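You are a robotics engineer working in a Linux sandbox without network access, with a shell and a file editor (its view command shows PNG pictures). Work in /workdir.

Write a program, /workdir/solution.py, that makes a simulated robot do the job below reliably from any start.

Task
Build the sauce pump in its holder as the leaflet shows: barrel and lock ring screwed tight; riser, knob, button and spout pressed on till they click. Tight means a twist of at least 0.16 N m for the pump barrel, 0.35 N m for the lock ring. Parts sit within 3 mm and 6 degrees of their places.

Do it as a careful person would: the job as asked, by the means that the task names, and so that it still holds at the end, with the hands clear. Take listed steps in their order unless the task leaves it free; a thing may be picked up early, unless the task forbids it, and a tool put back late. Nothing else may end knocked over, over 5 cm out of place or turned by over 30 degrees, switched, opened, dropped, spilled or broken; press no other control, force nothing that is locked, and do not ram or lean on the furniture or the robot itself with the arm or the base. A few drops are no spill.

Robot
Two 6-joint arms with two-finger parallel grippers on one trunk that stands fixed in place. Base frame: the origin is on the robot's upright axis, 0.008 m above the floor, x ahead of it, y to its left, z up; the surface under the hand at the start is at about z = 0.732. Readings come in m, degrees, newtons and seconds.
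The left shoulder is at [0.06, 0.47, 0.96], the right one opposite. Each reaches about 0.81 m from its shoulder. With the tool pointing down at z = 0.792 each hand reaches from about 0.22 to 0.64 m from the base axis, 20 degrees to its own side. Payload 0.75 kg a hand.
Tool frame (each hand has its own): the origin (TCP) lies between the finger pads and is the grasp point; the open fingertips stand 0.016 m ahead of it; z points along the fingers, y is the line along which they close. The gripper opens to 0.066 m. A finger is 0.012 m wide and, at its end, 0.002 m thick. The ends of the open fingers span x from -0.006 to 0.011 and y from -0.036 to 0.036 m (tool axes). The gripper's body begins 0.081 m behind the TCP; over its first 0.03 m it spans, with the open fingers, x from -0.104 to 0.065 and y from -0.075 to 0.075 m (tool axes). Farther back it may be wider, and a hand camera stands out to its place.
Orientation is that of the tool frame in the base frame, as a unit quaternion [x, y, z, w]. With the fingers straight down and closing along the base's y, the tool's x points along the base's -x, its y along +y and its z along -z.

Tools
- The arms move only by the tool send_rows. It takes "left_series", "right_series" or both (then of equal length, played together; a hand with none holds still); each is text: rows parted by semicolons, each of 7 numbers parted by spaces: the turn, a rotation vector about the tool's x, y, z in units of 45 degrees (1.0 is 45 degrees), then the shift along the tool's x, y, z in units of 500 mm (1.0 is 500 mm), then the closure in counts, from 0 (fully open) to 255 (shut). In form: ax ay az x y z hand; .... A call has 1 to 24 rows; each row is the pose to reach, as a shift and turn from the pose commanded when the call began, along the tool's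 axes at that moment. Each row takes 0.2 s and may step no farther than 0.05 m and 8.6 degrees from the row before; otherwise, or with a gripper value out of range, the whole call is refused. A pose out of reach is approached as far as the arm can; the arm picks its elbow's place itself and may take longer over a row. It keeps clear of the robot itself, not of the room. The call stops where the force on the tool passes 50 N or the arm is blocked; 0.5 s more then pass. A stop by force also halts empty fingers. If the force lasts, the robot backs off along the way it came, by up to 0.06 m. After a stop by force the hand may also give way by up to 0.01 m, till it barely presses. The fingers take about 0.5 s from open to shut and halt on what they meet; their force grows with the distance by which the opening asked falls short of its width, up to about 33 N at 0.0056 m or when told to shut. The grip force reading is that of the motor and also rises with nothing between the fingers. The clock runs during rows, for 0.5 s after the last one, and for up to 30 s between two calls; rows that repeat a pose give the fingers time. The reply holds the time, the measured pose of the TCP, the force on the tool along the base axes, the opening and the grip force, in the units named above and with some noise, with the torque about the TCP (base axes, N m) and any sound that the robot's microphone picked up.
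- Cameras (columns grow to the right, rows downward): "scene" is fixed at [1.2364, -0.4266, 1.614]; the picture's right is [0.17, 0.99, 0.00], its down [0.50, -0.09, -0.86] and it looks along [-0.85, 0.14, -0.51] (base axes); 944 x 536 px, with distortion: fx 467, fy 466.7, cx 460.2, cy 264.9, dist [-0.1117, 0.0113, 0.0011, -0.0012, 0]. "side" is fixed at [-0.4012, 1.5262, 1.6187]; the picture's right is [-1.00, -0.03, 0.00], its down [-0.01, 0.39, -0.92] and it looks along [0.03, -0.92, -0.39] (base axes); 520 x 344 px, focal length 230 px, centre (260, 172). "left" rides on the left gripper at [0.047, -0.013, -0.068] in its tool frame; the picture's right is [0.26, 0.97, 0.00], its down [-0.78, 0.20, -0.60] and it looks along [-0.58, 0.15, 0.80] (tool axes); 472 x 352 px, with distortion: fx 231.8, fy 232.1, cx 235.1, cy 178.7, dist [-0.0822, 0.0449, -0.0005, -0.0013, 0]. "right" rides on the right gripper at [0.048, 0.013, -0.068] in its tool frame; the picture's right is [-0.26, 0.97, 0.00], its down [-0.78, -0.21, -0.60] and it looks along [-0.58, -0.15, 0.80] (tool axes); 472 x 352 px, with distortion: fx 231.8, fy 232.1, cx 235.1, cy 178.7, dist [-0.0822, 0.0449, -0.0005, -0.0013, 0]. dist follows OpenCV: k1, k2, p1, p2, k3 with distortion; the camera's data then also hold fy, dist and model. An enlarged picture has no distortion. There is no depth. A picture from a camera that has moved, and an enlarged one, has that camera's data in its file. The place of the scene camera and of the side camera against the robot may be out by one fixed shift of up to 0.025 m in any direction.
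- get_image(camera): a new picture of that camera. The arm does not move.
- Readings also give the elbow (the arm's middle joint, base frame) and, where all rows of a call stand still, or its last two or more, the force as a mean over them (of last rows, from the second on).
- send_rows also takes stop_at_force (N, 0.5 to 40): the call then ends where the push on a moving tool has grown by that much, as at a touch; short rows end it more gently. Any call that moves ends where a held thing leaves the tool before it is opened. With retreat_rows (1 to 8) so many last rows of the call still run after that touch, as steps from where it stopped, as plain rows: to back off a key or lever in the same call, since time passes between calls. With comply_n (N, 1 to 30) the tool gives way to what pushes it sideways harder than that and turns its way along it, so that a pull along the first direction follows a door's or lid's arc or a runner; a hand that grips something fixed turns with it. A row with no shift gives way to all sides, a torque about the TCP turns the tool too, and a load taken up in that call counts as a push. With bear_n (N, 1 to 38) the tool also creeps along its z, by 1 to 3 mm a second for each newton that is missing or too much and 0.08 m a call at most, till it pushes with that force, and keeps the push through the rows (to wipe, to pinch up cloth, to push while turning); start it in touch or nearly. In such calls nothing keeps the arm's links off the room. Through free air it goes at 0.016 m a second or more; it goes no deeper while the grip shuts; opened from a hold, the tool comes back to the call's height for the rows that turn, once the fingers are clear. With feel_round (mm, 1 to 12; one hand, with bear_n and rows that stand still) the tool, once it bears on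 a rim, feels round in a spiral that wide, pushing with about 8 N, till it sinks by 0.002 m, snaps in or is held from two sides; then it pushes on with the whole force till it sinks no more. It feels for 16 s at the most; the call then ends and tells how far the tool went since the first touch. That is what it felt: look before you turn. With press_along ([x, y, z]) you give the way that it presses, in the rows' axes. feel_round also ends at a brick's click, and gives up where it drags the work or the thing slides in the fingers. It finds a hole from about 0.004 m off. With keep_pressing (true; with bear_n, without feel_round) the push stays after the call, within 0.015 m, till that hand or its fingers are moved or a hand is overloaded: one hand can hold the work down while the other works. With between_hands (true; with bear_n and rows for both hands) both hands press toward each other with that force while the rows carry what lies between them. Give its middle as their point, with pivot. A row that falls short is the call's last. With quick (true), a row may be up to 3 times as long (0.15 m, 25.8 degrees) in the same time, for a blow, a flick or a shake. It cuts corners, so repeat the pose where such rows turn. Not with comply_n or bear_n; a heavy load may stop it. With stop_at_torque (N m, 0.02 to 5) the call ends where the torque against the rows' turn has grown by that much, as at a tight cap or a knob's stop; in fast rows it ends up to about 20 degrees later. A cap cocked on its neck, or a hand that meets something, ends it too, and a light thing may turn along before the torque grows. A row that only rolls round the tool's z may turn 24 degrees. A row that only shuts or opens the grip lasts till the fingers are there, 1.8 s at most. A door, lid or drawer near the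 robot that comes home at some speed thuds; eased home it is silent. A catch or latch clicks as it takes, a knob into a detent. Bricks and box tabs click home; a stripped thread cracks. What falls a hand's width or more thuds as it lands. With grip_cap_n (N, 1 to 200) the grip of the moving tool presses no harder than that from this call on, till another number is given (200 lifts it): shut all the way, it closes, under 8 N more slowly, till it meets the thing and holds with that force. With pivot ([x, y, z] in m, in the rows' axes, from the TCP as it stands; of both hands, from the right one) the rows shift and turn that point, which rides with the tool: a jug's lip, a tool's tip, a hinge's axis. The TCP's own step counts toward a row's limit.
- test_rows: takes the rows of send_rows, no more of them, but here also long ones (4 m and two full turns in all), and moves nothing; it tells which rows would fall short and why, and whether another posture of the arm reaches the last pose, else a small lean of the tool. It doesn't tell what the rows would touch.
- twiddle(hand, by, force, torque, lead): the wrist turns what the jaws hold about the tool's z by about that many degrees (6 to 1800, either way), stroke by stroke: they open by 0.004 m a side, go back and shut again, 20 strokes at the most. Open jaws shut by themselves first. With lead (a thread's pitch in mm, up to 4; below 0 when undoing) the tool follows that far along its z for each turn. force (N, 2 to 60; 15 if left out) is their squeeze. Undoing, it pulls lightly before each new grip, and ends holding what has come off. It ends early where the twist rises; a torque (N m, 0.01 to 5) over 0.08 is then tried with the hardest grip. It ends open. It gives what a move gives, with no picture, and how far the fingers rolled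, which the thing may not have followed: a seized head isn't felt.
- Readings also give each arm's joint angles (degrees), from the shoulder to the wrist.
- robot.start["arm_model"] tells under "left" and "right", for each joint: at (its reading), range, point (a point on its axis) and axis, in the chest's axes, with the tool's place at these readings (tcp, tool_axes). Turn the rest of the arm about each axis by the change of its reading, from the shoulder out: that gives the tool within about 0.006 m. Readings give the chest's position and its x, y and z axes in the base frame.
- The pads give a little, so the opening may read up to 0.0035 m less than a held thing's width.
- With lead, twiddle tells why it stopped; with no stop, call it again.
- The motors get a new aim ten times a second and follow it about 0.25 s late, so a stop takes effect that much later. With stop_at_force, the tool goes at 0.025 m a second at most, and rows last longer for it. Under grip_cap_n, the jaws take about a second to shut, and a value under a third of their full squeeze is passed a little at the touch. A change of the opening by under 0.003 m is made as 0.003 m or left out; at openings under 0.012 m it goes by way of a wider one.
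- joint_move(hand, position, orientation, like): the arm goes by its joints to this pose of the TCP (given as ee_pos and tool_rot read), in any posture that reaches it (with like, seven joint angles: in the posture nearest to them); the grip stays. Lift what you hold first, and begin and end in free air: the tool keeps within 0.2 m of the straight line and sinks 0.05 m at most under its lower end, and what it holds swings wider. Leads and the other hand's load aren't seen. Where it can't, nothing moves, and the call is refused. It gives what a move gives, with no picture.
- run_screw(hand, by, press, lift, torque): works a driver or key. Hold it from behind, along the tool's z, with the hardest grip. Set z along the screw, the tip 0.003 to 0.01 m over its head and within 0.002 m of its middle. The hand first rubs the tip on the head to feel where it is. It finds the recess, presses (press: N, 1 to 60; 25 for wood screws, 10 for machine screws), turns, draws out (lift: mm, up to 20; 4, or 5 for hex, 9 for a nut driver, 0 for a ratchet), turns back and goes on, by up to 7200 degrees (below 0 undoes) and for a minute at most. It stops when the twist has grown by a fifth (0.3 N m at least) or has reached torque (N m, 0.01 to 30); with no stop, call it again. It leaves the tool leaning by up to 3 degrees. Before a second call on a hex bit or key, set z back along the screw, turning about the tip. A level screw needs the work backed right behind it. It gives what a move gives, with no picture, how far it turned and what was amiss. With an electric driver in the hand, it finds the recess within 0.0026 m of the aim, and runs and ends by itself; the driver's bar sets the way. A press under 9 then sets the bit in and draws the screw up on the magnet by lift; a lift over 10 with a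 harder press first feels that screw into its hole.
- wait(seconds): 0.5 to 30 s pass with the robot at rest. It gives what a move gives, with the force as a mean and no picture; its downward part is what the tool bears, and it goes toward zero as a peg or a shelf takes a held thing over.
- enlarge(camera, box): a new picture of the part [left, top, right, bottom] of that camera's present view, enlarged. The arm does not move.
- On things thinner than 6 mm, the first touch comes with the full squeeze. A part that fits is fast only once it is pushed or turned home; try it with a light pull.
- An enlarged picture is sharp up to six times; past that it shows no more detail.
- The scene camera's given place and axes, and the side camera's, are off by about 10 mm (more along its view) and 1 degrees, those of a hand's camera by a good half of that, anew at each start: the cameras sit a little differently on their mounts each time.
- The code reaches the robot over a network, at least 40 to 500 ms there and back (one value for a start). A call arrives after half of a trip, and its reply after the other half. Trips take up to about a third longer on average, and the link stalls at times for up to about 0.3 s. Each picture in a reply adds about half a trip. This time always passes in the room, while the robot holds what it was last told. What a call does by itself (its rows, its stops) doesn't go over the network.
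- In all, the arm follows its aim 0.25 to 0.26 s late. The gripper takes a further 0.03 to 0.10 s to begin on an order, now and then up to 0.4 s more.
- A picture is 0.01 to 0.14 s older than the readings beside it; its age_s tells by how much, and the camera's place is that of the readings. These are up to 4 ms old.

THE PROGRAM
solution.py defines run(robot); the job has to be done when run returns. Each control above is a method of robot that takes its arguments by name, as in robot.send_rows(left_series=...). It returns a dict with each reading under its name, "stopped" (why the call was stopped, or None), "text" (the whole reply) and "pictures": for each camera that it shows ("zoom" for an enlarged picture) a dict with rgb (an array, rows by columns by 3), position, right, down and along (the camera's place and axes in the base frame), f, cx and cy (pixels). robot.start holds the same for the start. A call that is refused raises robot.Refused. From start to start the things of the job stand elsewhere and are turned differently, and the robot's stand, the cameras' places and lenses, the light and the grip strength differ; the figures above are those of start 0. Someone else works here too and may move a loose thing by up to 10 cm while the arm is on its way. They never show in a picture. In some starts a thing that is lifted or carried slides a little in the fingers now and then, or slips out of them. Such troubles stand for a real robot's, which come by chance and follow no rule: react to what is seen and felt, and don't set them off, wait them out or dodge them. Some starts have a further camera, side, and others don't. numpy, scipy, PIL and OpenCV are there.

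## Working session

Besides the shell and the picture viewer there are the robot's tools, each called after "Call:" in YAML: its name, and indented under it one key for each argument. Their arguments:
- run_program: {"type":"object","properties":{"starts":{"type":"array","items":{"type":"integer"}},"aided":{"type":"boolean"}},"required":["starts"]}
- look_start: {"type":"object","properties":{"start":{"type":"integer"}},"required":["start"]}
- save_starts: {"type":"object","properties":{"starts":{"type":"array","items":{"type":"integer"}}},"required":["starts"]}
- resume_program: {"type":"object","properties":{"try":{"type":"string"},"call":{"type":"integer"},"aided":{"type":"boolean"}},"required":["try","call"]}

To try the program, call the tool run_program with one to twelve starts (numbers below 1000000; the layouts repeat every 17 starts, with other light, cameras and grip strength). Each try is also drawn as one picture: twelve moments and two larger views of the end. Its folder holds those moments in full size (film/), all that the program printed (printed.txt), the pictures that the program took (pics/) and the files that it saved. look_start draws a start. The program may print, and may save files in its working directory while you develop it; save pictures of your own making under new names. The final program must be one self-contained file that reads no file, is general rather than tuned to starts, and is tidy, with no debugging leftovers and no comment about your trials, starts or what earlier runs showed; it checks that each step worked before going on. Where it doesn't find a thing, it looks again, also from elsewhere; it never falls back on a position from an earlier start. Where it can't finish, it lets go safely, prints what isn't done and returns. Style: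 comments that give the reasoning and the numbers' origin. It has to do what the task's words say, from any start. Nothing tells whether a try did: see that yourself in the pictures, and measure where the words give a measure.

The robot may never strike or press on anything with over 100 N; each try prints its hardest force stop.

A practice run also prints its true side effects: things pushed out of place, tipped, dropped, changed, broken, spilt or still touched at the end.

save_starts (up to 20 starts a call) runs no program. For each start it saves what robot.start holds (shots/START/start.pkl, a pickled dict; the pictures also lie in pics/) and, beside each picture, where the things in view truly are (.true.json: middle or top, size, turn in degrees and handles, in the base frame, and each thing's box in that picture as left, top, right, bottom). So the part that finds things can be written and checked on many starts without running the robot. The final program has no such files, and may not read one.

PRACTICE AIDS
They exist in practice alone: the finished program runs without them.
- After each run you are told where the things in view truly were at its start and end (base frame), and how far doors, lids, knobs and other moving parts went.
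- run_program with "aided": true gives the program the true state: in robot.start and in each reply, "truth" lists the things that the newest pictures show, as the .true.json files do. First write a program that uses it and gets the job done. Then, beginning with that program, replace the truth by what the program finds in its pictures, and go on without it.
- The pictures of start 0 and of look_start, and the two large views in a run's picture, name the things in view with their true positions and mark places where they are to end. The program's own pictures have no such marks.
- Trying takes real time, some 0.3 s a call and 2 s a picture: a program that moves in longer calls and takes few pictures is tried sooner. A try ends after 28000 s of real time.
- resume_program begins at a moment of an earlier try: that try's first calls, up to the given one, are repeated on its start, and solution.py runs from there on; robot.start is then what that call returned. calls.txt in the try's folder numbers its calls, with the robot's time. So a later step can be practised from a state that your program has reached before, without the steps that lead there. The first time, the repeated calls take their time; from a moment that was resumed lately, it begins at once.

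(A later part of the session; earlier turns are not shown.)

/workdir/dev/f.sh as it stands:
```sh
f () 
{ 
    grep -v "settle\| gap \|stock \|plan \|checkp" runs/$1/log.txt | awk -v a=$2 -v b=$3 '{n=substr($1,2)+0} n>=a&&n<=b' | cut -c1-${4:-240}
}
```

View /workdir/runs/045_start58/film.png

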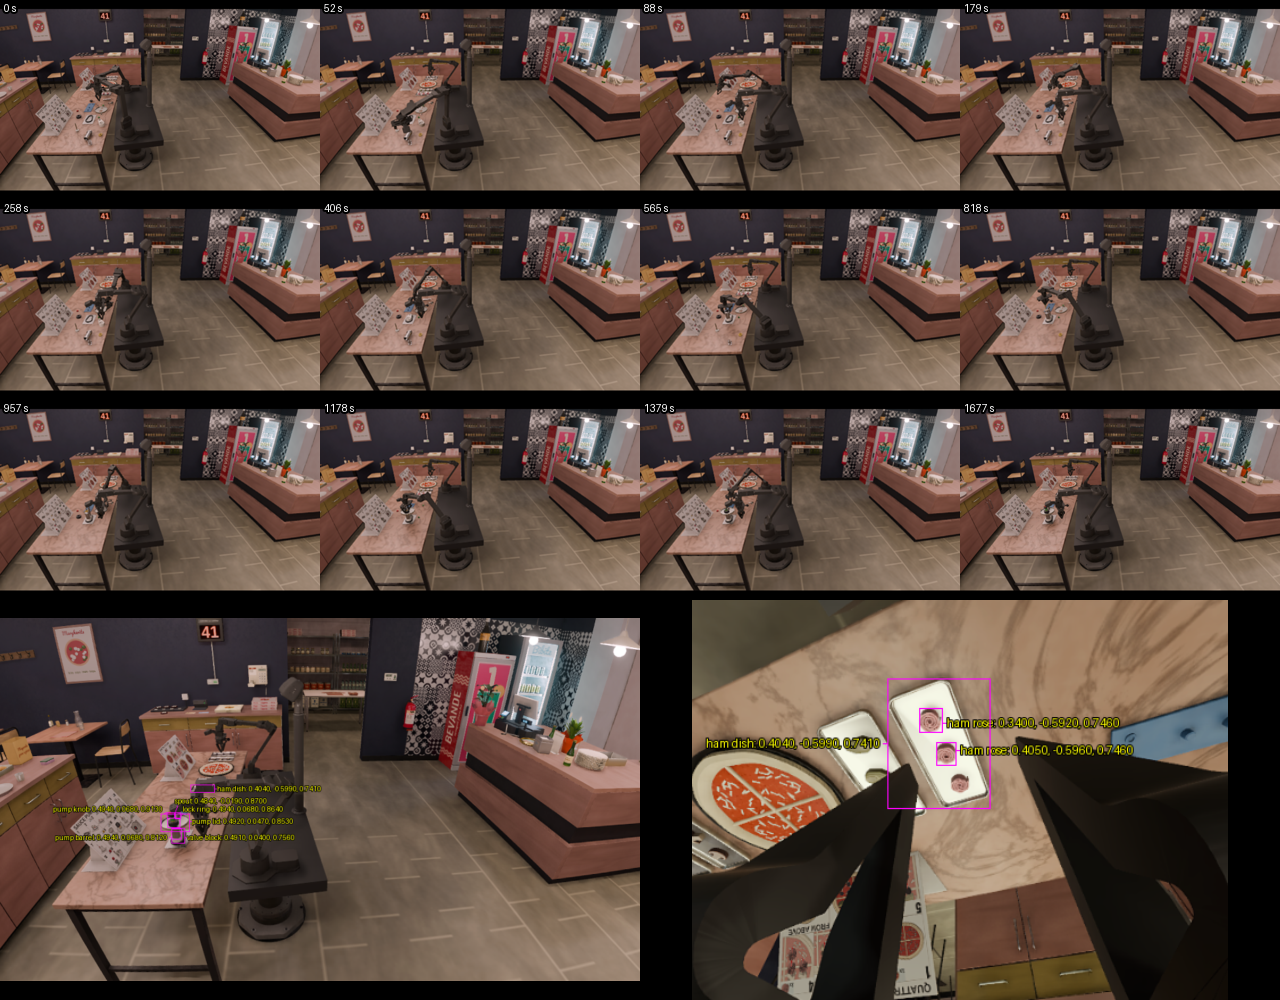

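```bash
cd /workdir && for r in runs/044* runs/045*; do echo "$(basename $r) $(grep ' tight ' $r/log.txt | awk '{printf "%s %d %s | ", $3,$4,$5}') $(grep ' stroke ' $r/log.txt | awk '{printf "%s %s | ", $3,$6}')"; done; grep "STEP\| mouth\|goal" runs/045_start58/log.txt | cut -c1-60 | paste -sd' ' | sed 's/\[[0-9]*\] STEP/\n/g' | cut -c1-200; cat src/g_gripper.py; grep -n "TIP_Z\b.*=\|PAD_X.*=" src/b_arm.py src/a_geometry.py
```

```text
044_start39  
044_start40  
044_start41  
044_start42  
044_start43  
044_start44 -6.0 0 -0.149, | -27.0 0 -0.148, |  right 0 | right 0 | 
044_start45 -1.0 0 -0.148, | -29.0 0 -0.148, |  right 0 | right 0 | 
044_start46 -17.0 0 0.006, | -7.0 0 0.006, |  left 25 | left 30 | 
044_start47 it 0 not | -312.0 0 0.004, | -18.0 0 0.006, |  right 25 | right 25 | left 30 | 
044_start48 -5.0 0 0.134, | -12.0 0 0.135, |  left 0 | left 0 | 
044_start53 -6.0 0 0.134, | -13.0 0 0.133, |  left 0 | left 0 | 
044_start55 -5.0 0 0.033, | -21.0 0 0.032, |  left 15 | left 20 | 
045_start49 True 19 4 | True -9 12 |  right 20 | right 25 | 
045_start50 True -15 4 | True -12 12 |  left 10 | left 10 | 
045_start51 True -5 4 |  left 0 | 
045_start52 True -12 12 | True -26 12 |  left 25 | left 25 | 
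045_start54 True -5 12 | True -10 12 |  left 0 | left 0 | 
045_start57 True -5 12 | True -25 12 |  right 20 | right 20 | 
045_start58 True -9 12 | True 630 12 |  left 5 | left 10 | 
045_start59 True -1 12 | True -27 12 |  right 25 | right 25 | 
045_start60 True -25 4 | True 699 12 |  right 0 | right 0 | 
045_start73 True -5 12 | True 818 12 |  left 0 | left 0 | 

 0 valve block [120] hold left lean 0 [0.49 0.07 0.77] goal [ 43.  64.  38. [124]  mouth 0.5 [ 2.07 -0.16  4.6 ] 
 1 valve ball [156] hold left lean 10 [0.49 0.07 0.79] goal [44. 53. 58. - [160]  mouth 0.49 [-0.24  0.99  1.09] 
 2 valve ball [181] hold right lean 20 [0.49 0.01 0.8 ] goal [ 52.  62.  4 [185]  mouth 0.48 [-2.66 -0.16 -5.31] 
 3 pump barrel [201] hold left lean 50 [0.48 0.07 0.81] goal [ 58.  49.  76 [206]  mouth 0.48 [ 1.95 -1.29  5.1 ] 
 4 riser pipe [306] hold right lean 65 [ 0.49 -0.    0.82] goal [33. 56. 7 [310]  mouth 0.44 [-1.62 -0.31 -4.74] 
 5 return spring [336] hold left lean 8 [0.49 0.07 0.88] goal [ 41.  47.  51. [341]  mouth 0.57 [2.39 2.9  4.88] 
 6 piston [359] hold left lean 14 [0.49 0.07 0.9 ] goal [42. 42. 57.   [361] hold left lean 16 [0.49 0.07 0.9 ] goal [42. 40. 62.   [365]  mouth 0.48 [ 1.78  0.04 -0.42] 
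 7 rod guide [399] hold left lean 15 [0.49 0.07 0.89] goal [44. 42. 59. - [403]  mouth 0.53 [ 0.11  0.48 -0.1 ] 
 8 pump lid [434] hold right lean 29 [0.42 0.03 0.87] goal [ 48.  47.  5 [438]  mouth 0.47 [-1.85 -2.19 -4.74] 
 9 lock ring [470] hold right lean 50 [0.49 0.06 0.88] goal [ 45.  49.  6 [474]  mouth 0.64 [-1.2   1.64  0.43] 
 10 portion ring [610] hold left lean 20 [0.49 0.07 0.89] goal [ 39.  40.  64 [615]  mouth 0.49 [2.39 0.66 8.6 ] 
 11 portion ring [644] hold right lean 36 [0.49 0.06 0.91] goal [ 48.  51.  4 [649]  mouth 0.52 [-2.16 -2.   -5.08] 
 12 pump knob [671] hold right lean 40 [0.49 0.07 0.93] goal [51. 48. 49.  [675]  mouth 0.71 [-1.18  2.06 -3.1 ] 
 13 colour button [698] hold right lean 40 [0.49 0.07 0.94] goal [ 50.  47.  4 [702]  mouth 0.6 [-0.66 -0.38  0.14] 
 14 spout [772] hold right lean 20 [0.48 0.   0.88] goal [ 46.  51.  4 [776]  mouth 0.59 [-0.01 -1.56 -0.92]


# ---------------------------------------------------------------- the gripper
# Measured in pictures that one hand took of the other. Sections are (z, x from, x to, y from, y to) in tool axes.

def lofted(*sections):
    return Hull([(x, y, z) for z, *spans in sections for x in spans[:2] for y in spans[2:]])


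FINGER_SECTIONS = ((16, -2.3, 8.3, 0, 2), (-35, -24, 21, 3.5, 22), (-50, -30, 29, 5, 25), (-75, -28, 20, 5, 25))
FINGERS = {side: Shape(lofted(*[(z, x0, x1, side * y0, side * y1) for z, x0, x1, y0, y1 in FINGER_SECTIONS]))
           for side in (1, -1)}
HAND_BODY = Shape(lofted((-75, -42, 28, -75, 75), (-110, -42, 28, -75, 75)),
                  lofted((-70, 28, 66, -25, 25), (-96, 28, 66, -25, 25)),
                  lofted((-93, -108, -100, -23, 23), (-115, -120, -42, -23, 23), (-141, -85, -42, -23, 23)),
                  lofted(*[(z, -45, front, -35, 35) for z, front in ((-110, 30), (-150, 34), (-190, 37), (-230, 40))]))


def fingers_at(tool, gap):
    return [(shape, tool @ pose(position=[0, side * gap / 2, 0])) for side, shape in FINGERS.items()]


def finger_corners(gap):
    return np.vstack([apply(place, shape.points) for shape, place in fingers_at(np.eye(4), gap)])


HAND_CORNERS = np.vstack([finger_corners(40 * MM), HAND_BODY.points])
```

```bash
cd /workdir && . dev/f.sh; for r in 52 59; do echo "== $r"; a=$(grep "STEP 14" runs/045_start$r/log.txt | tr -d '[' | cut -d] -f1); f 045_start$r $a 2000 600 | tail -12; done; echo == 51;  f 045_start51 305 400 300
```

```text
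== 52
[924] hold right lean 20 [0.35 0.11 0.77] pick [65. 62. 45. -4. 53. 12.]
[926]  hover 0.39 [0.11 0.19 0.07] [0.19 0.01 0.44]
[932]  in hand 0.36 [0.11 0.79 0.49] [-0.75  0.3  -1.93] 0.026
[932] hold right lean 20 [ 0.48 -0.06  0.89] goal [ 42.  38.  68.   5.  55. -16.]
[934]  in hand 0.33 [-0.24 -0.04  0.28] [-0.26  0.15 -1.06] 0.026
[934]  peek 1.0 0.02
[936]  mouth 0.58 [-0.47 -0.16  0.04]
[947]  path (-0.0 -0.2 16.7 F1) (-0.5 0.8 13.0 F-0) (0.3 0.8 9.8 F2) (0.2 0.5 6.5 F2) (-0.3 0.3 1.6 F-1) (0.4 0.5 0.9 F4) (0.4 0.8 0.8 F5)
[948]  path (0.7 0.6 -0.1 F6)heard: snap
[948]  release [([0.477, -0.082, 0.882], -109.0, 0, [0.865, 0.899])]
[952]  after 0.35 [-0.11  0.05  0.5 ] [ 0.23  0.44 -0.37] [([0.477, -0.081, 0.882], -109.0, 0, [0.866, 0.899])]
[953] END all cpu 160 sim 2020.0
== 59
[937] hold right lean 10 [ 0.39 -0.2   0.76] pick [  42.   31.  109.   -9.   31. -146.]
[940]  hover 0.39 [-0.18  3.23  0.77] [-0.32  0.1   0.1 ]
[944]  in hand 0.4 [-0.42 -0.06 -0.17] [-0.55 -0.08  0.51] 0.026
[944] hold right lean 10 [ 0.51 -0.09  0.88] goal [ 39.  47.  52.   5.  72. 156.]
[948]  in hand 0.45 [ 0.04 -0.03 -0.02] [-0.32  0.14  0.27] 0.026
[948]  peek 1.0 0.02
[950]  mouth 0.54 [-1.28 -1.13  0.53]
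[962]  path (0.1 0.4 18.2 F1) (0.4 0.4 15.7 F3) (0.2 -0.1 12.5 F2) (0.1 -0.1 8.8 F1) (0.6 0.3 6.1 F2) (0.2 -0.3 2.9 F1) (0.9 0.4 0.6 F6) (1.1 0.4 0.6 F7) (0.7 0.3 0.6 F2)
[968]  path (0.6 0.3 0.5 F8) (0.8 0.5 0.2 F20) (0.7 0.4 0.1 F20) (0.6 0.3 0.2 F21) (0.5 0.3 0.1 F25) (-0.1 0.5 -1.3 F33)heard: snap
[968]  release [([0.504, -0.105, 0.869], -107.0, 0, [0.852, 0.886])]
[972]  after 0.34 [ 0.83 -0.2  -0.39] [-0.09 -1.75 -3.16] [([0.505, -0.105, 0.869], -107.0, 0, [0.852, 0.886])]
[974] END all cpu 151 sim 2278.5
== 51
[307]  path (0.5 -0.4 11.6 F1) (0.8 0.4 7.6 F0) (0.3 -0.2 3.2 F1) (1.1 0.7 2.7 F4) (0.9 1.3 2.7 F4)
[310]  path (0.8 1.1 2.5 F10) (0.8 1.5 2.5 F14) (0.6 0.7 1.7 F19)heard: snap
[310]  release [([0.474, -0.009, 0.813], -67.0, 0, [0.759, 0.868])]
[314]  after 0.54 [0.28 0.3  0.76] [-0.34 -0.4   0.  ] [([0.474, -0.009, 0.813], -67.0, 0, [0.759, 0.868])]
[314] STEP 5 return spring
[314] hold left lean 10 [0.58 0.17 0.77] pick [  32.   58.   50.   -5.   63. -145.]
[318]  hover 0.53 [-0.13  0.67  0.11] [0.56 0.05 0.  ]
[322]  in hand 0.38 [-0.67 -0.16 -0.75] [0.13 0.1  0.02] 0.032
[322] hold left lean 10 [0.47 0.06 0.88] goal [ 43.  46.  54.   5.  71. 149.]
[323] TROUBLE it slipped out of the fingers [([0.509, 0.276, 0.749], -140.0, 90, [0.729, 0.769])] heard: thud | stopped in row 7 (left hand): the held thing left the tool; the commanded pose is now the measured one
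[342] examined return spring [0.52 0.02 0.76] 0.12 5.1 0.06
[348] examined return spring [0.52 0.03 0.76] 0.15 5.0 0.08
[352] examined return spring [0.51 0.28 0.76] 0.29 0.1 0.29
[356] examined return spring [0.43 0.3  0.74] 0.08 9.7 0.01
[360] examined return spring [0.51 0.11 0.75] 0.39 3.0 0.39
[364] examined return spring [0.51 0.28 0.74] 0.19 5.4 0.14
[364] found [0.51 0.11 0.75] [([0.509, 0.276, 0.749], -140.0, 90, [0.729, 0.769])]
[364] hold left lean 25 [0.51 0.11 0.76] pick [ 32.  52.  70.  28.  47. -73.]
[367]  hover 0.24 [ 0.35 -2.86  1.32] [ 2.88  0.   -0.  ]
[367] TROUBLE it is no longer there [([0.509, 0.276, 0.749], -140.0, 90, [0.729, 0.769])] 
[373] examined return spring [0.51 0.11 0.75] 0.29 4.6 0.23
[390] examined return spring [0.52 0.01 0.75] 0.12 5.2 0.08
[396] examined return spring [0.44 0.11 0.76] 0.14 2.0 0.14
```

```bash
cd /workdir && cat src/d_calibrate.py src/h_fit.py src/j_bench.py
```

```text
# ---------------------------------------------------------------- calibration
# The readings are off mainly by a fixed error in each joint and in each camera's mount. The veins of the table
# top, seen from many postures, must fall on one plane: that gives these errors and the table's height.

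# Joint postures (degrees, alike for both arms) that keep the hand 0.2 m above the table, show each spot within
# reach three times or more from above, and differ enough to tell the errors apart.
SURVEY = np.radians([
    (55, 12, 88, -17, 43, -159), (61, 29, 60, -29, 98, -89), (34, 49, 36, -20, 81, -140), (35, 45, 35, -12, 74, -159),
    (36, 46, 36, -32, 85, -164), (5, 21, 79, -15, 55, -159), (-6, 22, 69, -17, 67, -121), (10, 3, 96, -31, 96, -98),
    (-1, -22, 124, -33, 73, -114), (15, -31, 129, 2, 79, 1), (20, 22, 78, 10, 95, -10), (-28, -6, 114, 38, 63, 79),
    (1, 10, 94, -9, 41, 163), (-8, 20, 67, 6, 72, 135), (27, 19, 82, 33, 62, 81), (59, -4, 112, -10, 34, 163)])
PARKED = np.radians([-10, -35, 120, 0, 90, 0])


def vein_features(view, table):
    """SIFT features of the table top as seen from straight above: their places, descriptors and rays."""
    cell, half = 0.0012, 0.30
    foot = view.eye + 0.12 * unit(view.place[:3, 2] * [1, 1, 0])
    x, y = np.meshgrid(np.arange(max(foot[0] - half, 0.2), min(foot[0] + half, 0.8), cell),
                       np.arange(foot[1] - half, foot[1] + half, cell), indexing="ij")
    grid = np.stack([x, y, np.full_like(x, table)], -1)
    pixels = view.project(grid).astype(np.float32)
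    steep = (view.eye[2] - table) > 0.55 * np.linalg.norm(grid - view.eye, axis=-1)
    usable = cv2.remap(view.clear(), pixels, None, cv2.INTER_NEAREST) * steep
    grey = cv2.remap(view.rgb.sum(-1, dtype=np.float32), pixels, None, cv2.INTER_CUBIC,
                     borderMode=cv2.BORDER_REPLICATE)
    grey = np.log(grey.clip(30))
    grey = np.clip(128 + 400 * (grey - cv2.blur(grey, (41, 41))), 0, 255).astype(np.uint8)
    sift = cv2.SIFT_create(contrastThreshold=0.03)
    keys = sift.detect(grey, cv2.erode(usable.astype(np.uint8), np.ones((7, 7))))
    keys, descriptors = sift.compute(grey, sorted(keys, key=lambda key: -key.response)[:700])
    if len(keys) < 20:
        return None
    # SIFT finds features on a doubled picture and reports them a quarter pixel too far.
    cells = np.array([key.pt[::-1] for key in keys]) - 0.25
    places = np.c_[grid[0, 0, :2] + cells * cell, np.full(len(keys), table)]
    return places, descriptors, view.rays(view.project(places))


def vein_matches(views, table):
    """For each feature seen twice: the numbers of the two views and the two rays."""
    features, matches = [vein_features(view, table) for view in views], []
    for i, a in enumerate(features):
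        for j, b in enumerate(features[:i]):
            if a is None or b is None:
                continue
            # Errors of 6 degrees move a point by up to 4 cm in each view.
            cost = np.where(cdist(a[0], b[0]) < 0.08, 2 - 2 * unit(a[1]) @ unit(b[1]).T, 4)
            best, second = np.partition(cost, 1, axis=1)[:, :2].T
            rows = np.nonzero((best < 0.55 * second) & (second < 4))[0]
            if len(rows) < 10:
                continue
            columns = cost[rows].argmin(1)
            _, inliers = cv2.findHomography(a[0][rows, :2], b[0][columns, :2], cv2.RANSAC, 0.0015)
            if inliers is not None and inliers.sum() >= 10:
                keep = inliers.ravel() > 0
                matches += [(i, j, p, q) for p, q in zip(a[2][rows[keep]], b[2][columns[keep]])]
    return [np.array(column) for column in zip(*matches)]


def calibrate(arms, views, table):
    """Fit joint offsets and camera mounts. Returns the table's height and the spots where its veins were seen."""
    first, second, rays_a, rays_b = vein_matches(views, table)
    # Spread of each unknown: joints 2 degrees, mount 6 mm and 0.6 degrees, table 15 mm.
    spread = np.r_[np.tile([0.035] * 6 + [0.006] * 3 + [0.01] * 3, len(arms)), 0.015]
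    # All matches of a view share its encoder steps, so busy views must not outweigh the others.
    load = np.bincount(np.r_[first, second], minlength=len(views))
    weight = 1 / (0.0005 * np.sqrt(1 + (load[first] + load[second]) / 60))

    def sightings(x):
        for arm, own in zip(arms, x[:-1].reshape(-1, 12)):
            arm.offset = own[:6]
            arm.mount = pose(rot(own[9:]) @ arm.given_mount[:3, :3], arm.given_mount[:3, 3] + own[6:9])
        for view in views:
            view.locate()
        places, height, spots = np.array([view.place for view in views]), table + x[-1], []
        for index, rays in ((first, rays_a), (second, rays_b)):
            eyes, ways = places[index, :3, 3], np.einsum("nij,nj->ni", places[index, :3, :3], rays)
            spots.append(eyes[:, :2] + ways[:, :2] * ((height - eyes[:, 2]) / ways[:, 2])[:, None])
        return spots[0], (spots[0] - spots[1]) * 0.3 / (places[:, 2, 3].mean() - height)

    x = np.zeros(len(spread))
    for tolerance in (0.03, 0.01, 0.004, 0.002, 0.001, 0.001, 0.001, 0.001):
        miss = sightings(x)[1]
        slopes = np.stack([sightings(x + 1e-5 * step)[1] - miss for step in np.eye(len(x))], -1) / 1e-5
        trust = (weight / np.sqrt(1 + (np.linalg.norm(miss, axis=1) / tolerance) ** 2))[:, None]
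        a = np.vstack([(slopes * trust[..., None]).reshape(-1, len(x)), np.diag(1 / spread)])
        x = x - np.linalg.lstsq(a, np.r_[(miss * trust).ravel(), x / spread], rcond=None)[0]
    spots, miss = sightings(x)
    agreeing = np.linalg.norm(miss, axis=1) < 1.2 * MM
    if agreeing.mean() < 0.5:
        raise Trouble("the pictures of the table do not agree")
    return table + x[-1], spots[agreeing]


# ---------------------------------------------------------------- fitting shapes to pictures

def edge_field(rgb, blur=0.7):
    """Per pixel the colour gradient as a vector of doubled angle, so that both senses of an edge count alike."""
    # The root evens out the contrast on black and on white parts.
    shades = cv2.GaussianBlur(np.sqrt(rgb.astype(np.float32) + 4), (0, 0), blur)
    gx, gy = (cv2.Sobel(shades, cv2.CV_32F, dx, 1 - dx, scale=1 / 8) for dx in (1, 0))
    field = np.dstack([(gx * gx - gy * gy).sum(-1), (2 * gx * gy).sum(-1)])
    return field / np.sqrt(np.hypot(field[..., :1], field[..., 1:]) + 1e-9)


def busy_outlines(field, pixel):
    """The edge field of the patches in which edges crowd. It outlines a spring, whose own edges are mostly glints."""
    def disc(width):
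        return cv2.getStructuringElement(cv2.MORPH_ELLIPSE, (int(width / pixel) | 1,) * 2)

    strength = np.hypot(field[..., 0], field[..., 1])
    busy = cv2.morphologyEx(cv2.GaussianBlur(strength / (strength + 0.5), (0, 0), 1), cv2.MORPH_CLOSE, disc(1.2 * MM))
    return edge_field(np.dstack([256 * cv2.morphologyEx(busy, cv2.MORPH_OPEN, disc(4 * MM)) ** 2] * 3), 1.5)


def sample(image, pixels):
    """Values of an image at an array of rows by columns by 2 pixels."""
    return cv2.remap(image, pixels.astype(np.float32), None, cv2.INTER_LINEAR)


def glint(view, middle):
    """How much the brightest small spot stands out within a ball, as the logarithm of a ratio. Steel mirrors the lamps."""
    grid = np.stack(np.meshgrid(*[np.linspace(-9.6, 9.6, 49) * MM] * 2), -1)
    pixels = view.project(middle) + grid * view.focal / ((middle - view.eye) @ view.place[:3, 2])
    light = np.log(sample(view.rgb, pixels).min(-1) + 25.0)
    bars = np.ones((1, 13)), np.ones((13, 1)), np.eye(9), np.eye(9)[::-1]
    spots = np.min([cv2.morphologyEx(light, cv2.MORPH_TOPHAT, bar.astype(np.uint8)) for bar in bars], axis=0)
    return spots[np.hypot(*grid.T) < 5.2 * MM].max()


class Sighting:
    """The lines of a shape that one view should show, and how their pixels move when the shape moves."""

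    def __init__(self, view, shape, place, moves, hiders):
        self.view = view
        eye = apply(inverse(place), view.eye)
        self.pixel = length(eye - shape.middle) / view.focal[0]
        points, tangents = shape.lines(eye, max(shape.radius / 25, 2.5 * self.pixel))
        keep = np.nonzero(view.contains(view.project(apply(place, points)), 4))[0]
        for other, its_place in [(shape, place), *view.hiders, *hiders]:
            back = inverse(its_place)
            keep = keep[~other.hides(apply(back @ place, points[keep]), apply(back, view.eye))]
        self.points, self.tangents = points[keep], tangents[keep]
        self.follow(place, moves)

    def follow(self, place, moves):
        view, points = self.view, apply(place, self.points)
        self.pixels = view.project(points)
        ahead = unit(view.project(points + 0.1 * MM * self.tangents @ place[:3, :3].T) - self.pixels)
        self.across = np.c_[-ahead[:, 1], ahead[:, 0]]
        self.doubled = np.c_[self.across[:, 0] ** 2 - self.across[:, 1] ** 2, 2 * self.across.prod(1)]
        self.slopes = np.stack([view.project(apply(move, points)) - self.pixels for move in moves], -1) * 100

    def support(self, changes, blur):
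        """For each change of pose, how well the lines then lie on edges, give or take blur (metres)."""
        field = self.view.edges
        strength = np.hypot(field[..., :1], field[..., 1:])
        field = cv2.GaussianBlur(field / (strength + 0.3), (0, 0), max(blur / self.pixel, 0.5))
        every = slice(None, None, len(self.points) // 150 + 1)
        pixels = self.pixels[every] + np.einsum("pak,ck->cpa", self.slopes[every], changes)
        return (sample(field, pixels) * self.doubled[every]).sum(-1).mean(-1)

    def edges_near(self, reach):
        """Edges met across each line within reach (pixels): their offsets and how sure each is (0 to 1)."""
        offsets = np.arange(-reach - 3, reach + 3.1, 0.75)
        field = sample(self.view.edges, self.pixels[:, None] + offsets[:, None] * self.across[:, None])
        along = (field * self.doubled[:, None]).sum(-1)
        strength = np.maximum(along - 1.2 * np.sqrt(np.maximum((field ** 2).sum(-1) - along ** 2, 0)), 0)
        before, here, after = strength[:, :-2], strength[:, 1:-1], strength[:, 2:]
        # Sharpening leaves weak echoes beside each strong edge.
        strongest = cv2.dilate(here, np.ones((1, 9)))
        sure = (here > before) * (here >= after) * here ** 2 / (here ** 2 + 0.15 * strongest ** 2 + 0.012)
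        shift = 0.375 * (after - before) / np.maximum(2 * here - before - after, 1e-6)
        return offsets[1:-1] + np.clip(shift, -0.4, 0.4), sure


def fit(shape, place, views, spread, frame=None, hiders=(), search=True):
    """The pose near place that best lays the shape's lines on the views' edges, and the share of lines met.

    spread says how far off place may be along (mm) and about (degrees) the axes of frame.
    """
    frame = pose(position=apply(place, shape.middle)) if frame is None else frame
    spread = np.r_[np.array(spread[:3]) * MM, np.radians(spread[3:])]

    def moved(change):
        return frame @ pose(rot(change[3:] * spread[3:]), change[:3] * spread[:3]) @ inverse(frame)

    def look(change):
        seen = [Sighting(view, shape, moved(change) @ place, moves, hiders) for view in views]
        return [sighting for sighting in seen if len(sighting.points) >= 8]

    moves, change = [moved(0.01 * step) for step in np.eye(6)], np.zeros(6)
    sightings = look(change)
    if not sightings:
        return place, 0.0
    width = max(spread[:3].max(), spread[3:].max() * shape.radius)
    if search:
        # Random poses, drawn ever closer round the best ones so far.
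        chance, best = np.random.default_rng(0), np.zeros((1, 6))
        for scale in (1, 0.4, 0.16):
            changes = best[chance.integers(len(best), size=1200)] + scale * chance.normal(size=(1200, 6))
            support = sum(sighting.support(changes, 0.2 * scale * width) for sighting in sightings)
            best = changes[np.argsort(-support * np.exp(-0.01 * (changes ** 2).sum(1)))[:8]]
        change, width = best[0], 0.25 * width
        sightings = look(change) or sightings
    # The cameras' places are known to a millimetre only, so each view but the last may shift by about that much.
    state = np.r_[change, np.zeros(2 * len(sightings))]
    for tolerance in (width, width / 2, width / 4, 0, 0, 0, 0):
        information, pull, met = np.eye(len(state)), -state, []
        for k, sighting in enumerate(sightings):
            own, play = np.r_[:6, 6 + 2 * k, 7 + 2 * k], (sighting is not sightings[-1]) * 0.7 * MM / sighting.pixel
            sighting.follow(moved(state[:6]) @ place, moves)
            sighting.pixels += play * state[own[6:]]
            # The shapes are measured to about 0.2 mm.
            sigma = max(max(tolerance, 0.25 * MM) / sighting.pixel, 0.9)
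            offsets, sure = sighting.edges_near(3 * sigma)
            chances = sure * np.exp(-0.5 * (offsets / sigma) ** 2)
            total = chances.sum(1)
            slopes = np.c_[np.einsum("pak,pa->pk", sighting.slopes, sighting.across), play * sighting.across]
            # Neighbouring points err alike, so a view counts as 40 measurements at the most.
            weight = min(1, 40 / len(total)) / sigma ** 2 / (total + 0.15)
            information[np.ix_(own, own)] += slopes.T @ (slopes * (weight * total)[:, None])
            pull[own] += slopes.T @ (weight * (chances * offsets).sum(1))
            met.append(chances.max(1))
        state = state + 1.2 * np.linalg.solve(information, pull)
    return moved(state[:6]) @ place, float(np.concatenate(met).mean())


# ---------------------------------------------------------------- moving about and looking

SAFE = 20 * MM  # kept from all things on the way; the arm cuts corners by up to 15 mm
FLOOR = 40 * MM  # a further height kept on the way: together they clear a lying barrel that someone has moved


class Thing:
    def __init__(self, kind, place):
        self.kind, self.shape, self.place, self.views = kind, kind.shape, kind.like(place), []

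    @property
    def middle(self):
        return apply(self.place, self.shape.middle)

    @property
    def skin(self):
        return apply(self.place, self.shape.skin)


def strain(q):
    """A cost for postures near the joints' limits, where the arm is least exact and has no room to correct."""
    _, shoulder, elbow, forearm, wrist, roll = np.moveaxis(np.abs(np.degrees(q)), -1, 0)
    excess = [(shoulder - 65) / 4, (50 - elbow) / 18, (forearm - 60) / 35, (35 - wrist) / 15, (wrist - 103) / 14,
              (roll - 150) / 18]
    return (np.maximum(excess, 0) ** 2).sum(0)


def hand_clearance(points, gap):
    """Least distances of the fingers and of the gripper's body from points in tool axes."""
    folded = np.stack([points[..., 0], np.abs(points[..., 1]) - gap / 2, points[..., 2]], -1)
    return FINGERS[1].depth(folded).min(-1, initial=1), HAND_BODY.depth(points).min(-1, initial=1)


class Bench:
    """The arms and what is known to lie on the table. One arm works at a time while the other is parked."""

    def __init__(self, robot):
        self.arms = [Arm(robot, "left"), Arm(robot, "right")]
        self.table, self.things, self.ghosts, self.shunned = 0.738, [], [], []
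        self.edges = self.neutral = self.working = None
        self.held = self.grip = self.width = self.origin = None

    def margin(self, points):
        """How far points lie within the table's edges."""
        return -(points[..., :2] @ self.edges[:, :2].T + self.edges[:, 2]).max(-1)

    def obstacles(self, *but):
        """Points on the things known, and on the ghosts of those that may still be where they were lost."""
        skins = [thing.skin for thing in self.things + self.ghosts if thing not in (self.held, *but)]
        return np.vstack([np.zeros((0, 3)), *skins])

    def hiders(self, *but):
        return [(thing.shape, thing.place) for thing in self.things if thing not in but]

    def clearance(self, arm, q, points, gap=None):
        """The least distances of an arm and its load from these points and from the level floor above the table."""
        tool, joints, _ = arm.chain(q)
        local, gap = apply(inverse(tool), points), arm.gap if gap is None else gap
        local = local[np.linalg.norm(local + [0, 0, 0.06], axis=1) < 0.26]
        corners = np.vstack([finger_corners(gap), HAND_BODY.points])
        forearm = joints[3] - joints[2]
        high = points[points[:, 2] > joints[3, 2] - 0.1] - joints[2]
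        high -= np.outer(np.clip(high @ forearm / FOREARM ** 2, 0, 1), forearm)
        gaps = [*hand_clearance(local, gap), np.linalg.norm(high, axis=1).min(initial=1) - 45 * MM]
        if self.held and arm is self.working:
            shape = self.held.shape
            corners = np.vstack([corners, apply(self.grip, shape.skin)])
            local = apply(inverse(self.grip), local)
            gaps.append(shape.depth(local[np.linalg.norm(local - shape.middle, axis=1) < shape.radius + SAFE]).min(initial=1))
        return np.array([min(gaps), (corners @ tool[2, :3]).min() + tool[2, 3] - self.table - FLOOR])

    def climb(self, arm, q, back, height):
        """Postures from q back along the fingers, then up to a height; toward the shoulder if the reach needs it."""
        path = [q]
        for by in np.arange(0.025, back + 0.01, 0.025):
            posture, fine = arm.solve(drawn_back(arm.forward(q), by))
            if not fine:
                break
            path.append(posture)
        for _ in range(20):
            tool = arm.forward(path[-1])
            rise, inward = min(self.table + height - tool[2, 3], 0.03), arm.inward(tool[:3, 3])
            if rise < 3 * MM:
                break
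            choices, fine = arm.solve([shifted(tool, rise * UP + pull * inward) for pull in np.arange(0, 0.05, 0.005)])
            fine &= np.abs(choices - path[-1]).max(1) < 0.5
            path.append(choices[fine.argmax()] if fine.any() else path[-1] - [0, rise / 0.5, 0, 0, 0, 0])
        return path

    def travel(self, arm, goal, gap=None):
        """Go to a posture by the lowest way that is free. The fingers take a new gap once they have climbed clear."""
        if self.working not in (None, arm):
            self.travel(self.working, PARKED)
        self.working, points = arm, self.obstacles()
        ends = [(q, width, self.clearance(arm, q, points, width) - 3 * MM, arm.forward(q)[:3, 3])
                for q, width in ((arm.q, None), (goal, gap))]

        @cache
        def lack(q, width):
            # Near its ends the way may be as tight as they are.
            needed = np.min([room + np.array([0.25, 0.5]) * length(arm.forward(q)[:3, 3] - end)
                             for _, _, room, end in ends], axis=0).clip(max=SAFE)
            return max(*(needed - self.clearance(arm, q, points, width)) / needed.clip(4 * MM), 0)

        def rated(path, width):
            clear = all(arm.clear_of_body(arm.forward(q)) for q in path[1:])
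            return max(0.5 * (not clear), *(lack(tuple(q), width) for q in path)), path

        best = (0.7, None, None)
        for height in (0, 0.08, 0.11, 0.14, 0.18, 0.22, 0.27, 0.33, 0.4):
            up, down = (min((rated(self.climb(arm, q, back, height), width) for back in (0, 0.05, 0.1)), key=itemgetter(0))
                        for q, width, _, _ in ends)
            across = rated([up[1][-1], *arm.arc(up[1][-1], down[1][-1], 0.03)], gap)
            best = min(best, (max(up[0], across[0], down[0]), up[1][1:], across[1][1:] + down[1][-2::-1]), key=itemgetter(0))
            if best[0] == 0:
                break
        if best[0]: log(" travel lack", round(best[0], 2))
        _, up, rest = best
        if rest is None:
            raise Trouble("there is no free way for the arm")
        if gap is not None:
            if up:
                arm.follow(up)
            arm.want_gap(gap)
        arm.follow(rest if gap is not None else up + rest)

    def viewpoint(self, arms, thing, slant):
        """An arm and a posture from which a thing shows at about this slant, from a side not seen yet."""
        middle, points, choices = thing.middle, self.obstacles(), []
        back = max(2.6 * thing.shape.radius - 0.1, 0)
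        # Where the thing is to stand in tool axes: ahead of the fingers, or on the side that the camera faces.
        stances = np.array([(0.005, 0, 0.1), (0.005, 0, 0.15), (-0.05, 0, 0.08), (-0.1, 0, 0.06), (-0.08, 0, 0.15)])
        stances += back * unit(stances - [0.047, 0, -0.068])
        for arm in arms:
            outward = bearing(middle - arm.shoulder)
            turns = [tool_pose((0, 0, 0), outward + side, lean, roll - side) for roll in range(-150, 151, 30)
                     for side, lean in ((0, 0), (0, 20), (0, 40), (0, 55), (60, 30), (-60, 30), (180, 20))]
            tools = np.array([shifted(turn, middle - turn[:3, :3] @ stance) for turn in turns for stance in stances])
            q, fine = arm.solve(tools)
            sights = (tools @ arm.mount)[:, :3, 3] - middle
            cost = (strain(q) + np.abs(q - arm.q).max(1) / 3 + 1.5 * (arm is not self.working)
                    + 15 * np.linalg.norm(sights, axis=1) + np.abs(np.degrees(np.arccos(unit(sights)[:, 2])) - slant) / 10)
            for view in thing.views[-3:]:
                cost += 5 * np.exp(7 * (unit(sights) @ unit(view.eye - middle) - 1))
            choices += [(cost[k], arm, q[k], middle + sights[k]) for k in np.nonzero(fine)[0]]
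        best, marks = (np.inf, None, None), thing.skin[::len(thing.skin) // 20 + 1]
        for cost, arm, q, eye in sorted(choices, key=itemgetter(0)):
            if cost >= best[0]:
                break
            if self.clearance(arm, q, points).min() > SAFE:
                hidden = [shape.hides(apply(inverse(place), marks), apply(inverse(place), eye))
                          for shape, place in self.hiders(thing)]
                best = min(best, (cost + 6 * np.any(hidden, axis=0).mean(), arm, q), key=itemgetter(0))
        if best[1] is None:
            raise Trouble(f"no camera gets a view of the {thing.kind.name}")
        return best[1:]

    def snap(self, arm, thing, margin=8 * MM):
        """A close-up of a thing from where the arm stands."""
        around = margin * np.vstack([np.eye(3), -np.eye(3)])
        thing.views.append(arm.close_up((thing.skin[::5, None] + around).reshape(-1, 3)))

    def look(self, thing, slant, margin=8 * MM):
        arm, q = self.viewpoint([self.working] if self.held else self.arms, thing, slant)
        self.travel(arm, q)
        self.snap(arm, thing, margin)

    def measure(self, thing, spread, count=2):
        """Fit a thing to its newest close-ups. Returns the share of its lines that were met."""
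        place, share = fit(thing.shape, thing.place, thing.views[-count:], spread, hiders=self.hiders(thing))
        thing.place = thing.kind.like(place, thing.place)
        if thing.kind is BALL:
            # Balls glint with 0.45 or more, other round things with 0.3 at the most.
            share *= ramp(np.mean([glint(view, thing.middle) for view in thing.views[-count:]]), 0.15, 0.4)
        return share
```

```bash
cd /workdir && cat src/k_search.py; cat dev/off.py dev/replay.py
```

```text
# ---------------------------------------------------------------- taking stock

TABLE_AREA = (0.18, -0.75), (0.86, 0.72)  # all that the arms reach
# Close-ups meet 40 to 75 % of a thing's lines where it is, and a quarter at the most where it is not.
FOUND = 0.3


def sunk(bench, kind, place, *but):
    """How deep a thing would be in the table or in the things known."""
    points = apply(place, kind.shape.skin[::3])
    depths = [shape.depth(apply(inverse(its_place), points)).min() for shape, its_place in bench.hiders(*but)
              if length(apply(its_place, shape.middle) - points.mean(0)) < shape.radius + kind.shape.radius]
    return -min([points[:, 2].min() - bench.table, *depths])


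def suspects(bench, kind, chart, rests, carrier):
    """Rated poses where a thing of this kind may lie, on a carrier or (with None) anywhere."""
    outline_of_carrier = carrier and cKDTree(carrier.skin[:, :2])

    def allowed(points):
        return outline_of_carrier.query(points[:, :2])[0] < 10 * MM if carrier else bench.margin(points) > -0.05

    guesses = chart.guesses(kind, rests, allowed, bench.neutral, 8)
    if kind is BALL and not carrier:
        guesses = guesses[:4] + chart.sparkles(bench.neutral, allowed)
    rated = []
    for score, place in guesses:
        # The leaflet stands behind the work, so that the robot can read it.
        if score < 0.4 * guesses[0][0] and kind is not BALL or kind is LEAFLET and min(place[0, 0], place[0, 3]) < 0.6:
            continue
        views = carrier and carrier.views or chart.best_views(apply(place, kind.shape.middle))
        # What lies on a carrier may lean on its rim.
        spread = (4, 4, 4, 6, 6, 6) if carrier else (4, 4, 2, 2, 2, 6) if kind in PARTS else (4, 4, 1, 0.3, 0.3, 3)
        place, share = fit(kind.shape, place, views, spread, hiders=[(carrier.shape, carrier.place)] if carrier else [])
        rating = (share + 0.5 * score) * ramp(sunk(bench, kind, place), 12 * MM, 5 * MM)
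        if kind is BALL and views:
            rating *= 0.25 + 0.75 * ramp(np.mean([glint(view, apply(place, kind.shape.middle)) for view in views]), 0.05, 0.3)
        rated.append((rating, place))
    return rated


def examine(bench, kind, places):
    """Take two close-ups where these poses lie. Returns how well the best of them proves true, and that thing."""
    def merit(place, share):
        # The table's height is known to 2 mm, and the shapes overlap by up to 1 mm where they touch.
        overlap = sunk(bench, kind, place) - 1 * MM - 2 * MM * (apply(place, kind.shape.points)[:, 2].min() < bench.table)
        return share * ramp(overlap, min(8 * MM, 0.4 * kind.shape.radius), 0)

    thing = Thing(kind, places[0])
    try:
        for slant in (15, 40):
            bench.look(thing, slant, 15 * MM)
    except Trouble:
        log("unseen", kind.name, thing.middle.round(3), extra(bench.working))
        return 0, None
    if kind.symmetry != "ball" and abs(thing.place[2, 2]) < 0.7:
        # A lying thing is easily taken end for end, and may have rolled.
        places += [turned(thing.place, rot_z(180), thing.middle)]
        places += [places[0] @ pose(rot_z(roll)) for roll in (-14, 14, -28, 28, -45, 45) if kind.symmetry == "none"]
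    hiders = bench.hiders()
    fits = [fit(kind.shape, place, thing.views, (5, 5, 3, 4, 4, 6), hiders=hiders) for place in places]
    place, share = max(fits, key=lambda entry: merit(*entry))
    if kind in PARTS and kind is not BALL and 0.6 * FOUND < share < 1.5 * FOUND:
        # It may lean, or rest in a way that its shape does not foretell.
        fits += [fit(kind.shape, turned(place, rot(turn), thing.middle), thing.views, (5, 5, 3, 8, 8, 8), hiders=hiders)
                 for turn in np.radians(20) * np.vstack([np.eye(3), -np.eye(3)])]
    thing.place = kind.like(max(fits, key=lambda entry: merit(*entry))[0])
    share = bench.measure(thing, (1.5, 1.5, 1.5, 2, 2, 2))
    log("examined", kind.name, thing.middle.round(3), round(share, 2), round(sunk(bench, kind, thing.place) / MM, 1), round(merit(thing.place, share), 2))
    known = any(other.kind is kind and length(other.middle - thing.middle) < 6 * MM for other in bench.things)
    return merit(thing.place, share) * (not known), thing


def hunt(bench, kind, chart, rests, sites=10):
    """A thing of this kind that the chart shows besides those known, or None. So many sites may get a close look."""
    rated = suspects(bench, kind, chart, rests, None)
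    rating, place = max(rated, key=itemgetter(0), default=(0, None))
    if kind in (LEAFLET, DISH):
        # At the chart's far rim little more than the leaflet's foot shows.
        return Thing(kind, place) if rating > (0.55 if kind is DISH else 0.2) else None
    if rating > 0.7 and kind not in (HOLDER, BOARD, BALL):
        return Thing(kind, place)
    for carrier in bench.things:
        if carrier.kind in CARRIERS and kind not in (HOLDER, BOARD) and (rating < 0.45 or kind is BALL):
            rated += suspects(bench, kind, chart, rests, carrier)
    places = [place for rating, place in sorted(rated, key=itemgetter(0), reverse=True) if rating > 0.15]
    best = (FOUND, None)
    for count in range(sites):
        # A middling fit counts only if the next few sites do no better.
        if not places or best[1] and best[0] > FOUND + 0.15 - 0.04 * count:
            break
        site = [length(apply(place, kind.shape.middle) - apply(places[0], kind.shape.middle)) < 0.6 * kind.shape.radius + 4 * MM
                for place in places]
        best = max(best, examine(bench, kind, [place for place, here in zip(places, site) if here][:5]), key=itemgetter(0))
        places = [place for place, here in zip(places, site) if not here]
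    return best[1]


def sweep(bench):
    """Pictures of the whole table."""
    views = []
    for arm in bench.arms:
        for q in SURVEY:
            bench.travel(arm, q)
            views.append(arm.picture())
    return views


def take_stock(bench):
    """Calibrate, then find the things; the plainest first, so that they no longer pass for the harder ones."""
    for arm in bench.arms:
        arm.follow(arm.arc(arm.q, PARKED))
    views = sweep(bench)
    bench.table, veins = calibrate(bench.arms, views, bench.table)
    bench.edges = ConvexHull(veins).equations
    log("calibrated", round(bench.table, 4), len(veins))
    chart = Chart(views, bench.table, *TABLE_AREA)
    # The tall things come before any that need a close look, which brings the hand low.
    for kind in (LID, LEAFLET, PISTON, DISH, BLOCK, HOLDER, BOARD, GUIDE, BUTTON, RING, LOCK_RING, KNOB, SPRING,
                 BARREL, RISER, SPOUT, BALL):
        for _ in range(kind.count):
            thing = hunt(bench, kind, chart, kind.usual_rests())
            log("stock", kind.name, thing and thing.middle.round(3))
            if thing:
                bench.things.append(thing)
                chart.erase(kind, thing.place)
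                if kind is LID:
                    bench.neutral = chart.cast_of(kind, thing.place)
        dishes = [thing.place for thing in bench.things if thing.kind is DISH]
        if kind is DISH and dishes:
            nearest = max(dishes, key=lambda place: place[1, 3])
            bench.things.append(Thing(RECIPE_CORNER, nearest @ pose(rot_z(180 * (nearest[0, 0] < 0)))))


def chart_around(bench, points, level):
    """A chart of a level within 16 cm of the way between two points, from new pictures."""
    low, high, views = np.min(points, axis=0)[:2], np.max(points, axis=0)[:2], []
    along = np.linspace(*points, int(length(high - low) / 0.12) + 1)[:, :2]
    for x, y in [*(along[-1] + 0.07 * np.array([(1, 1), (1, -1), (-1, -1), (-1, 1)])), *along[::-1]]:
        try:
            arm, q = bench.viewpoint(bench.arms, Thing(LID, pose(position=[x, y, level])), 10)
            bench.travel(arm, q)
        except Trouble:
            continue
        views.append(arm.picture())
    return Chart(views, level, low - 0.16, high + 0.16)


def find_again(bench, kind, *points):
    """Look for a thing that is missing, however it lies: between the two points where it got lost, then everywhere."""
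    def charts():
        if points:
            yield chart_around(bench, points, bench.table), 4
        for lid in bench.things:
            if lid.kind is LID and lid.place[2, 3] > bench.table + Chart.CEILING:
                yield chart_around(bench, [lid.middle] * 2, lid.place[2, 3]), 3
        yield Chart(sweep(bench), bench.table, *TABLE_AREA), 10

    for chart, sites in charts():
        for other in bench.things:
            if np.abs(other.skin[:, 2] - chart.table - Chart.CEILING / 2).min() < Chart.CEILING / 2:
                chart.erase(other.kind, other.place)
        for rests in (kind.usual_rests(), kind.rests)[:1 + (len(kind.rests) > 1)]:
            thing = hunt(bench, kind, chart, rests, sites)
            if thing:
                return thing
    raise Trouble(f"the {kind.name} is nowhere to be seen")
"""offline: arms and views of a logged survey"""
import sys,pickle,os,glob,json,time; sys.path.insert(0,'/workdir/dev')
from sol import *
from util import *
import rec
def raw(run):
    L=rec.load(run)
    class R: start=L[0][2]
    arms={n:Arm(R,n) for n in('left','right')}; views=[]
    for n,kw,r in L[1:]:
        if n=='send_rows':
            for a in arms.values(): a.read(r)
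        if n=='get_image' and len(views)<32:
            a=arms[kw['camera']]; v=View(r['pictures'][a.name],a); v.before=a.motors.copy(); v.age=r['pictures'][a.name].get('age_s'); v.truth=r.get('truth',[]); views.append(v)
    return list(arms.values()),views,L
def survey(run):
    arms,views,L=raw(run); c=run+'/cal.pkl'
    if not os.path.exists(c):
        t,m=calibrate(arms,views,0.738); pickle.dump((t,[(a.offset,a.mount) for a in arms]),open(c,'wb'))
    t,cal=pickle.load(open(c,'rb'))
    for a,(o,m) in zip(arms,cal): a.offset,a.mount=o,m
    for v in views: v.locate()
    truth={}
    for v in views:
        for x in v.truth: 
            if not any(n==x['name'] and length(np.array(c)-x['centre'])<.012 for n,c in truth): truth[(x['name'],tuple(x['centre']))]=x
    return arms,views,t,list(truth.values())
def chart(run,views,t):
    f=run+'/chart.pkl'
    if not os.path.exists(f):
        d=Chart(views,t,(.18,-.75),(.86,.72)); d.views=None; del d.edges; pickle.dump(d,open(f,'wb'))
    c=pickle.load(open(f,'rb')); c.views=views; return c
def state(run,name='state.pkl'):
    import sol
    class U(pickle.Unpickler):
        def persistent_load(s,k): return {**rec._names(vars(sol)),'robot':None}[k]
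    return U(open(f'{run}/{name}','rb')).load()
def overlay(v,things,hiders=(),scale=1,g=0.7,cols=((0,255,255),(255,0,255),(255,255,0))):
    im=cv2.resize(gam(v.rgb,g),None,fx=scale,fy=scale,interpolation=cv2.INTER_CUBIC)
    for (sh,P),c in zip(things,cols*9):
        for p in Sighting(v,sh,P,[np.eye(4)],hiders).pixels: cv2.circle(im,tuple(np.round(((p+0.5)*scale-0.5)*8).astype(int)),8,c,-1,cv2.LINE_AA,3)
    return im
"""dev/replay.py RUN call call ...: replays the run's own program on its log, saves the bench before the call after each as at<call>.pkl"""
import sys,time,re,os,builtins,pickle,cv2; sys.path.insert(0,'/workdir/dev')
import rec
class Done(BaseException): pass
class Fake(rec.Rec):
    class Refused(Exception): pass
    def __init__(s,p,first,last,hook):
        s.f=open(p+'/log.pkl','rb'); s.calls=-1; s.last=last; s.hook=hook; s.latest=[]; s.now=0
        while s.calls<first: n,s.start=s.next(s.calls==first-1)
    def next(s,decode=True):
        n,k,r=pickle.load(s.f); s.calls+=1; s.latest=r.get('truth') or s.latest
        for pic in (r.get('pictures') or {}).values() if decode else (): pic['rgb']=cv2.imdecode(pic['rgb'],cv2.IMREAD_COLOR)
        return n,r
    def __getattr__(s,name):
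        def f(**kw):
            s.hook(s.calls)
            if s.calls>=s.last: raise Done
            n,r=s.next(); assert n==name,(s.calls,n,name); return r
        return f
def replay(run,calls,patch=None,first=None):
    p='/workdir/runs/'+run; G={'__name__':'old'}; exec(open(p+'/solution.py').read(),G); builtins.LOG=lambda *a:None
    cps=[(int(m[1]),m[2]) for m in re.finditer(r'\[(\d+)\] checkpoint (\w+)',open(p+'/log.txt').read()) if int(m[1])<=(min(calls) if first is None else first)]
    def hook(n):
        if n in calls and not patch:
            for t in b.things:
                for v in t.views: v.__dict__.pop('edges',None)
            rec.save_state(dict(b=b,truth=R.latest,calls=n),f'{p}/at{n}.pkl',G)
    R=G['REC']=Fake(p,cps[-1][0] if cps else 0,max(calls),hook)
    if patch: patch(G,R)
    try:
        if cps: b=rec.load_state(f'{p}/{cps[-1][1]}.pkl',G,R)['b']; k=0 if cps[-1][1]=='stock' else int(cps[-1][1][1:])+1
        else: b=G['Bench'](R); G['take_stock'](b); k=0
        if not hasattr(b,'pump'): b.pump=G['Pump'](b)
        for s in G['STEPS'][k:]: G['carry_out'](b,b.pump,s)
    except Done: pass
    except Exception as e: print(run,'replay ended',R.calls,repr(e))
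if __name__=='__main__': replay(sys.argv[1],[int(a) for a in sys.argv[2:]])
```

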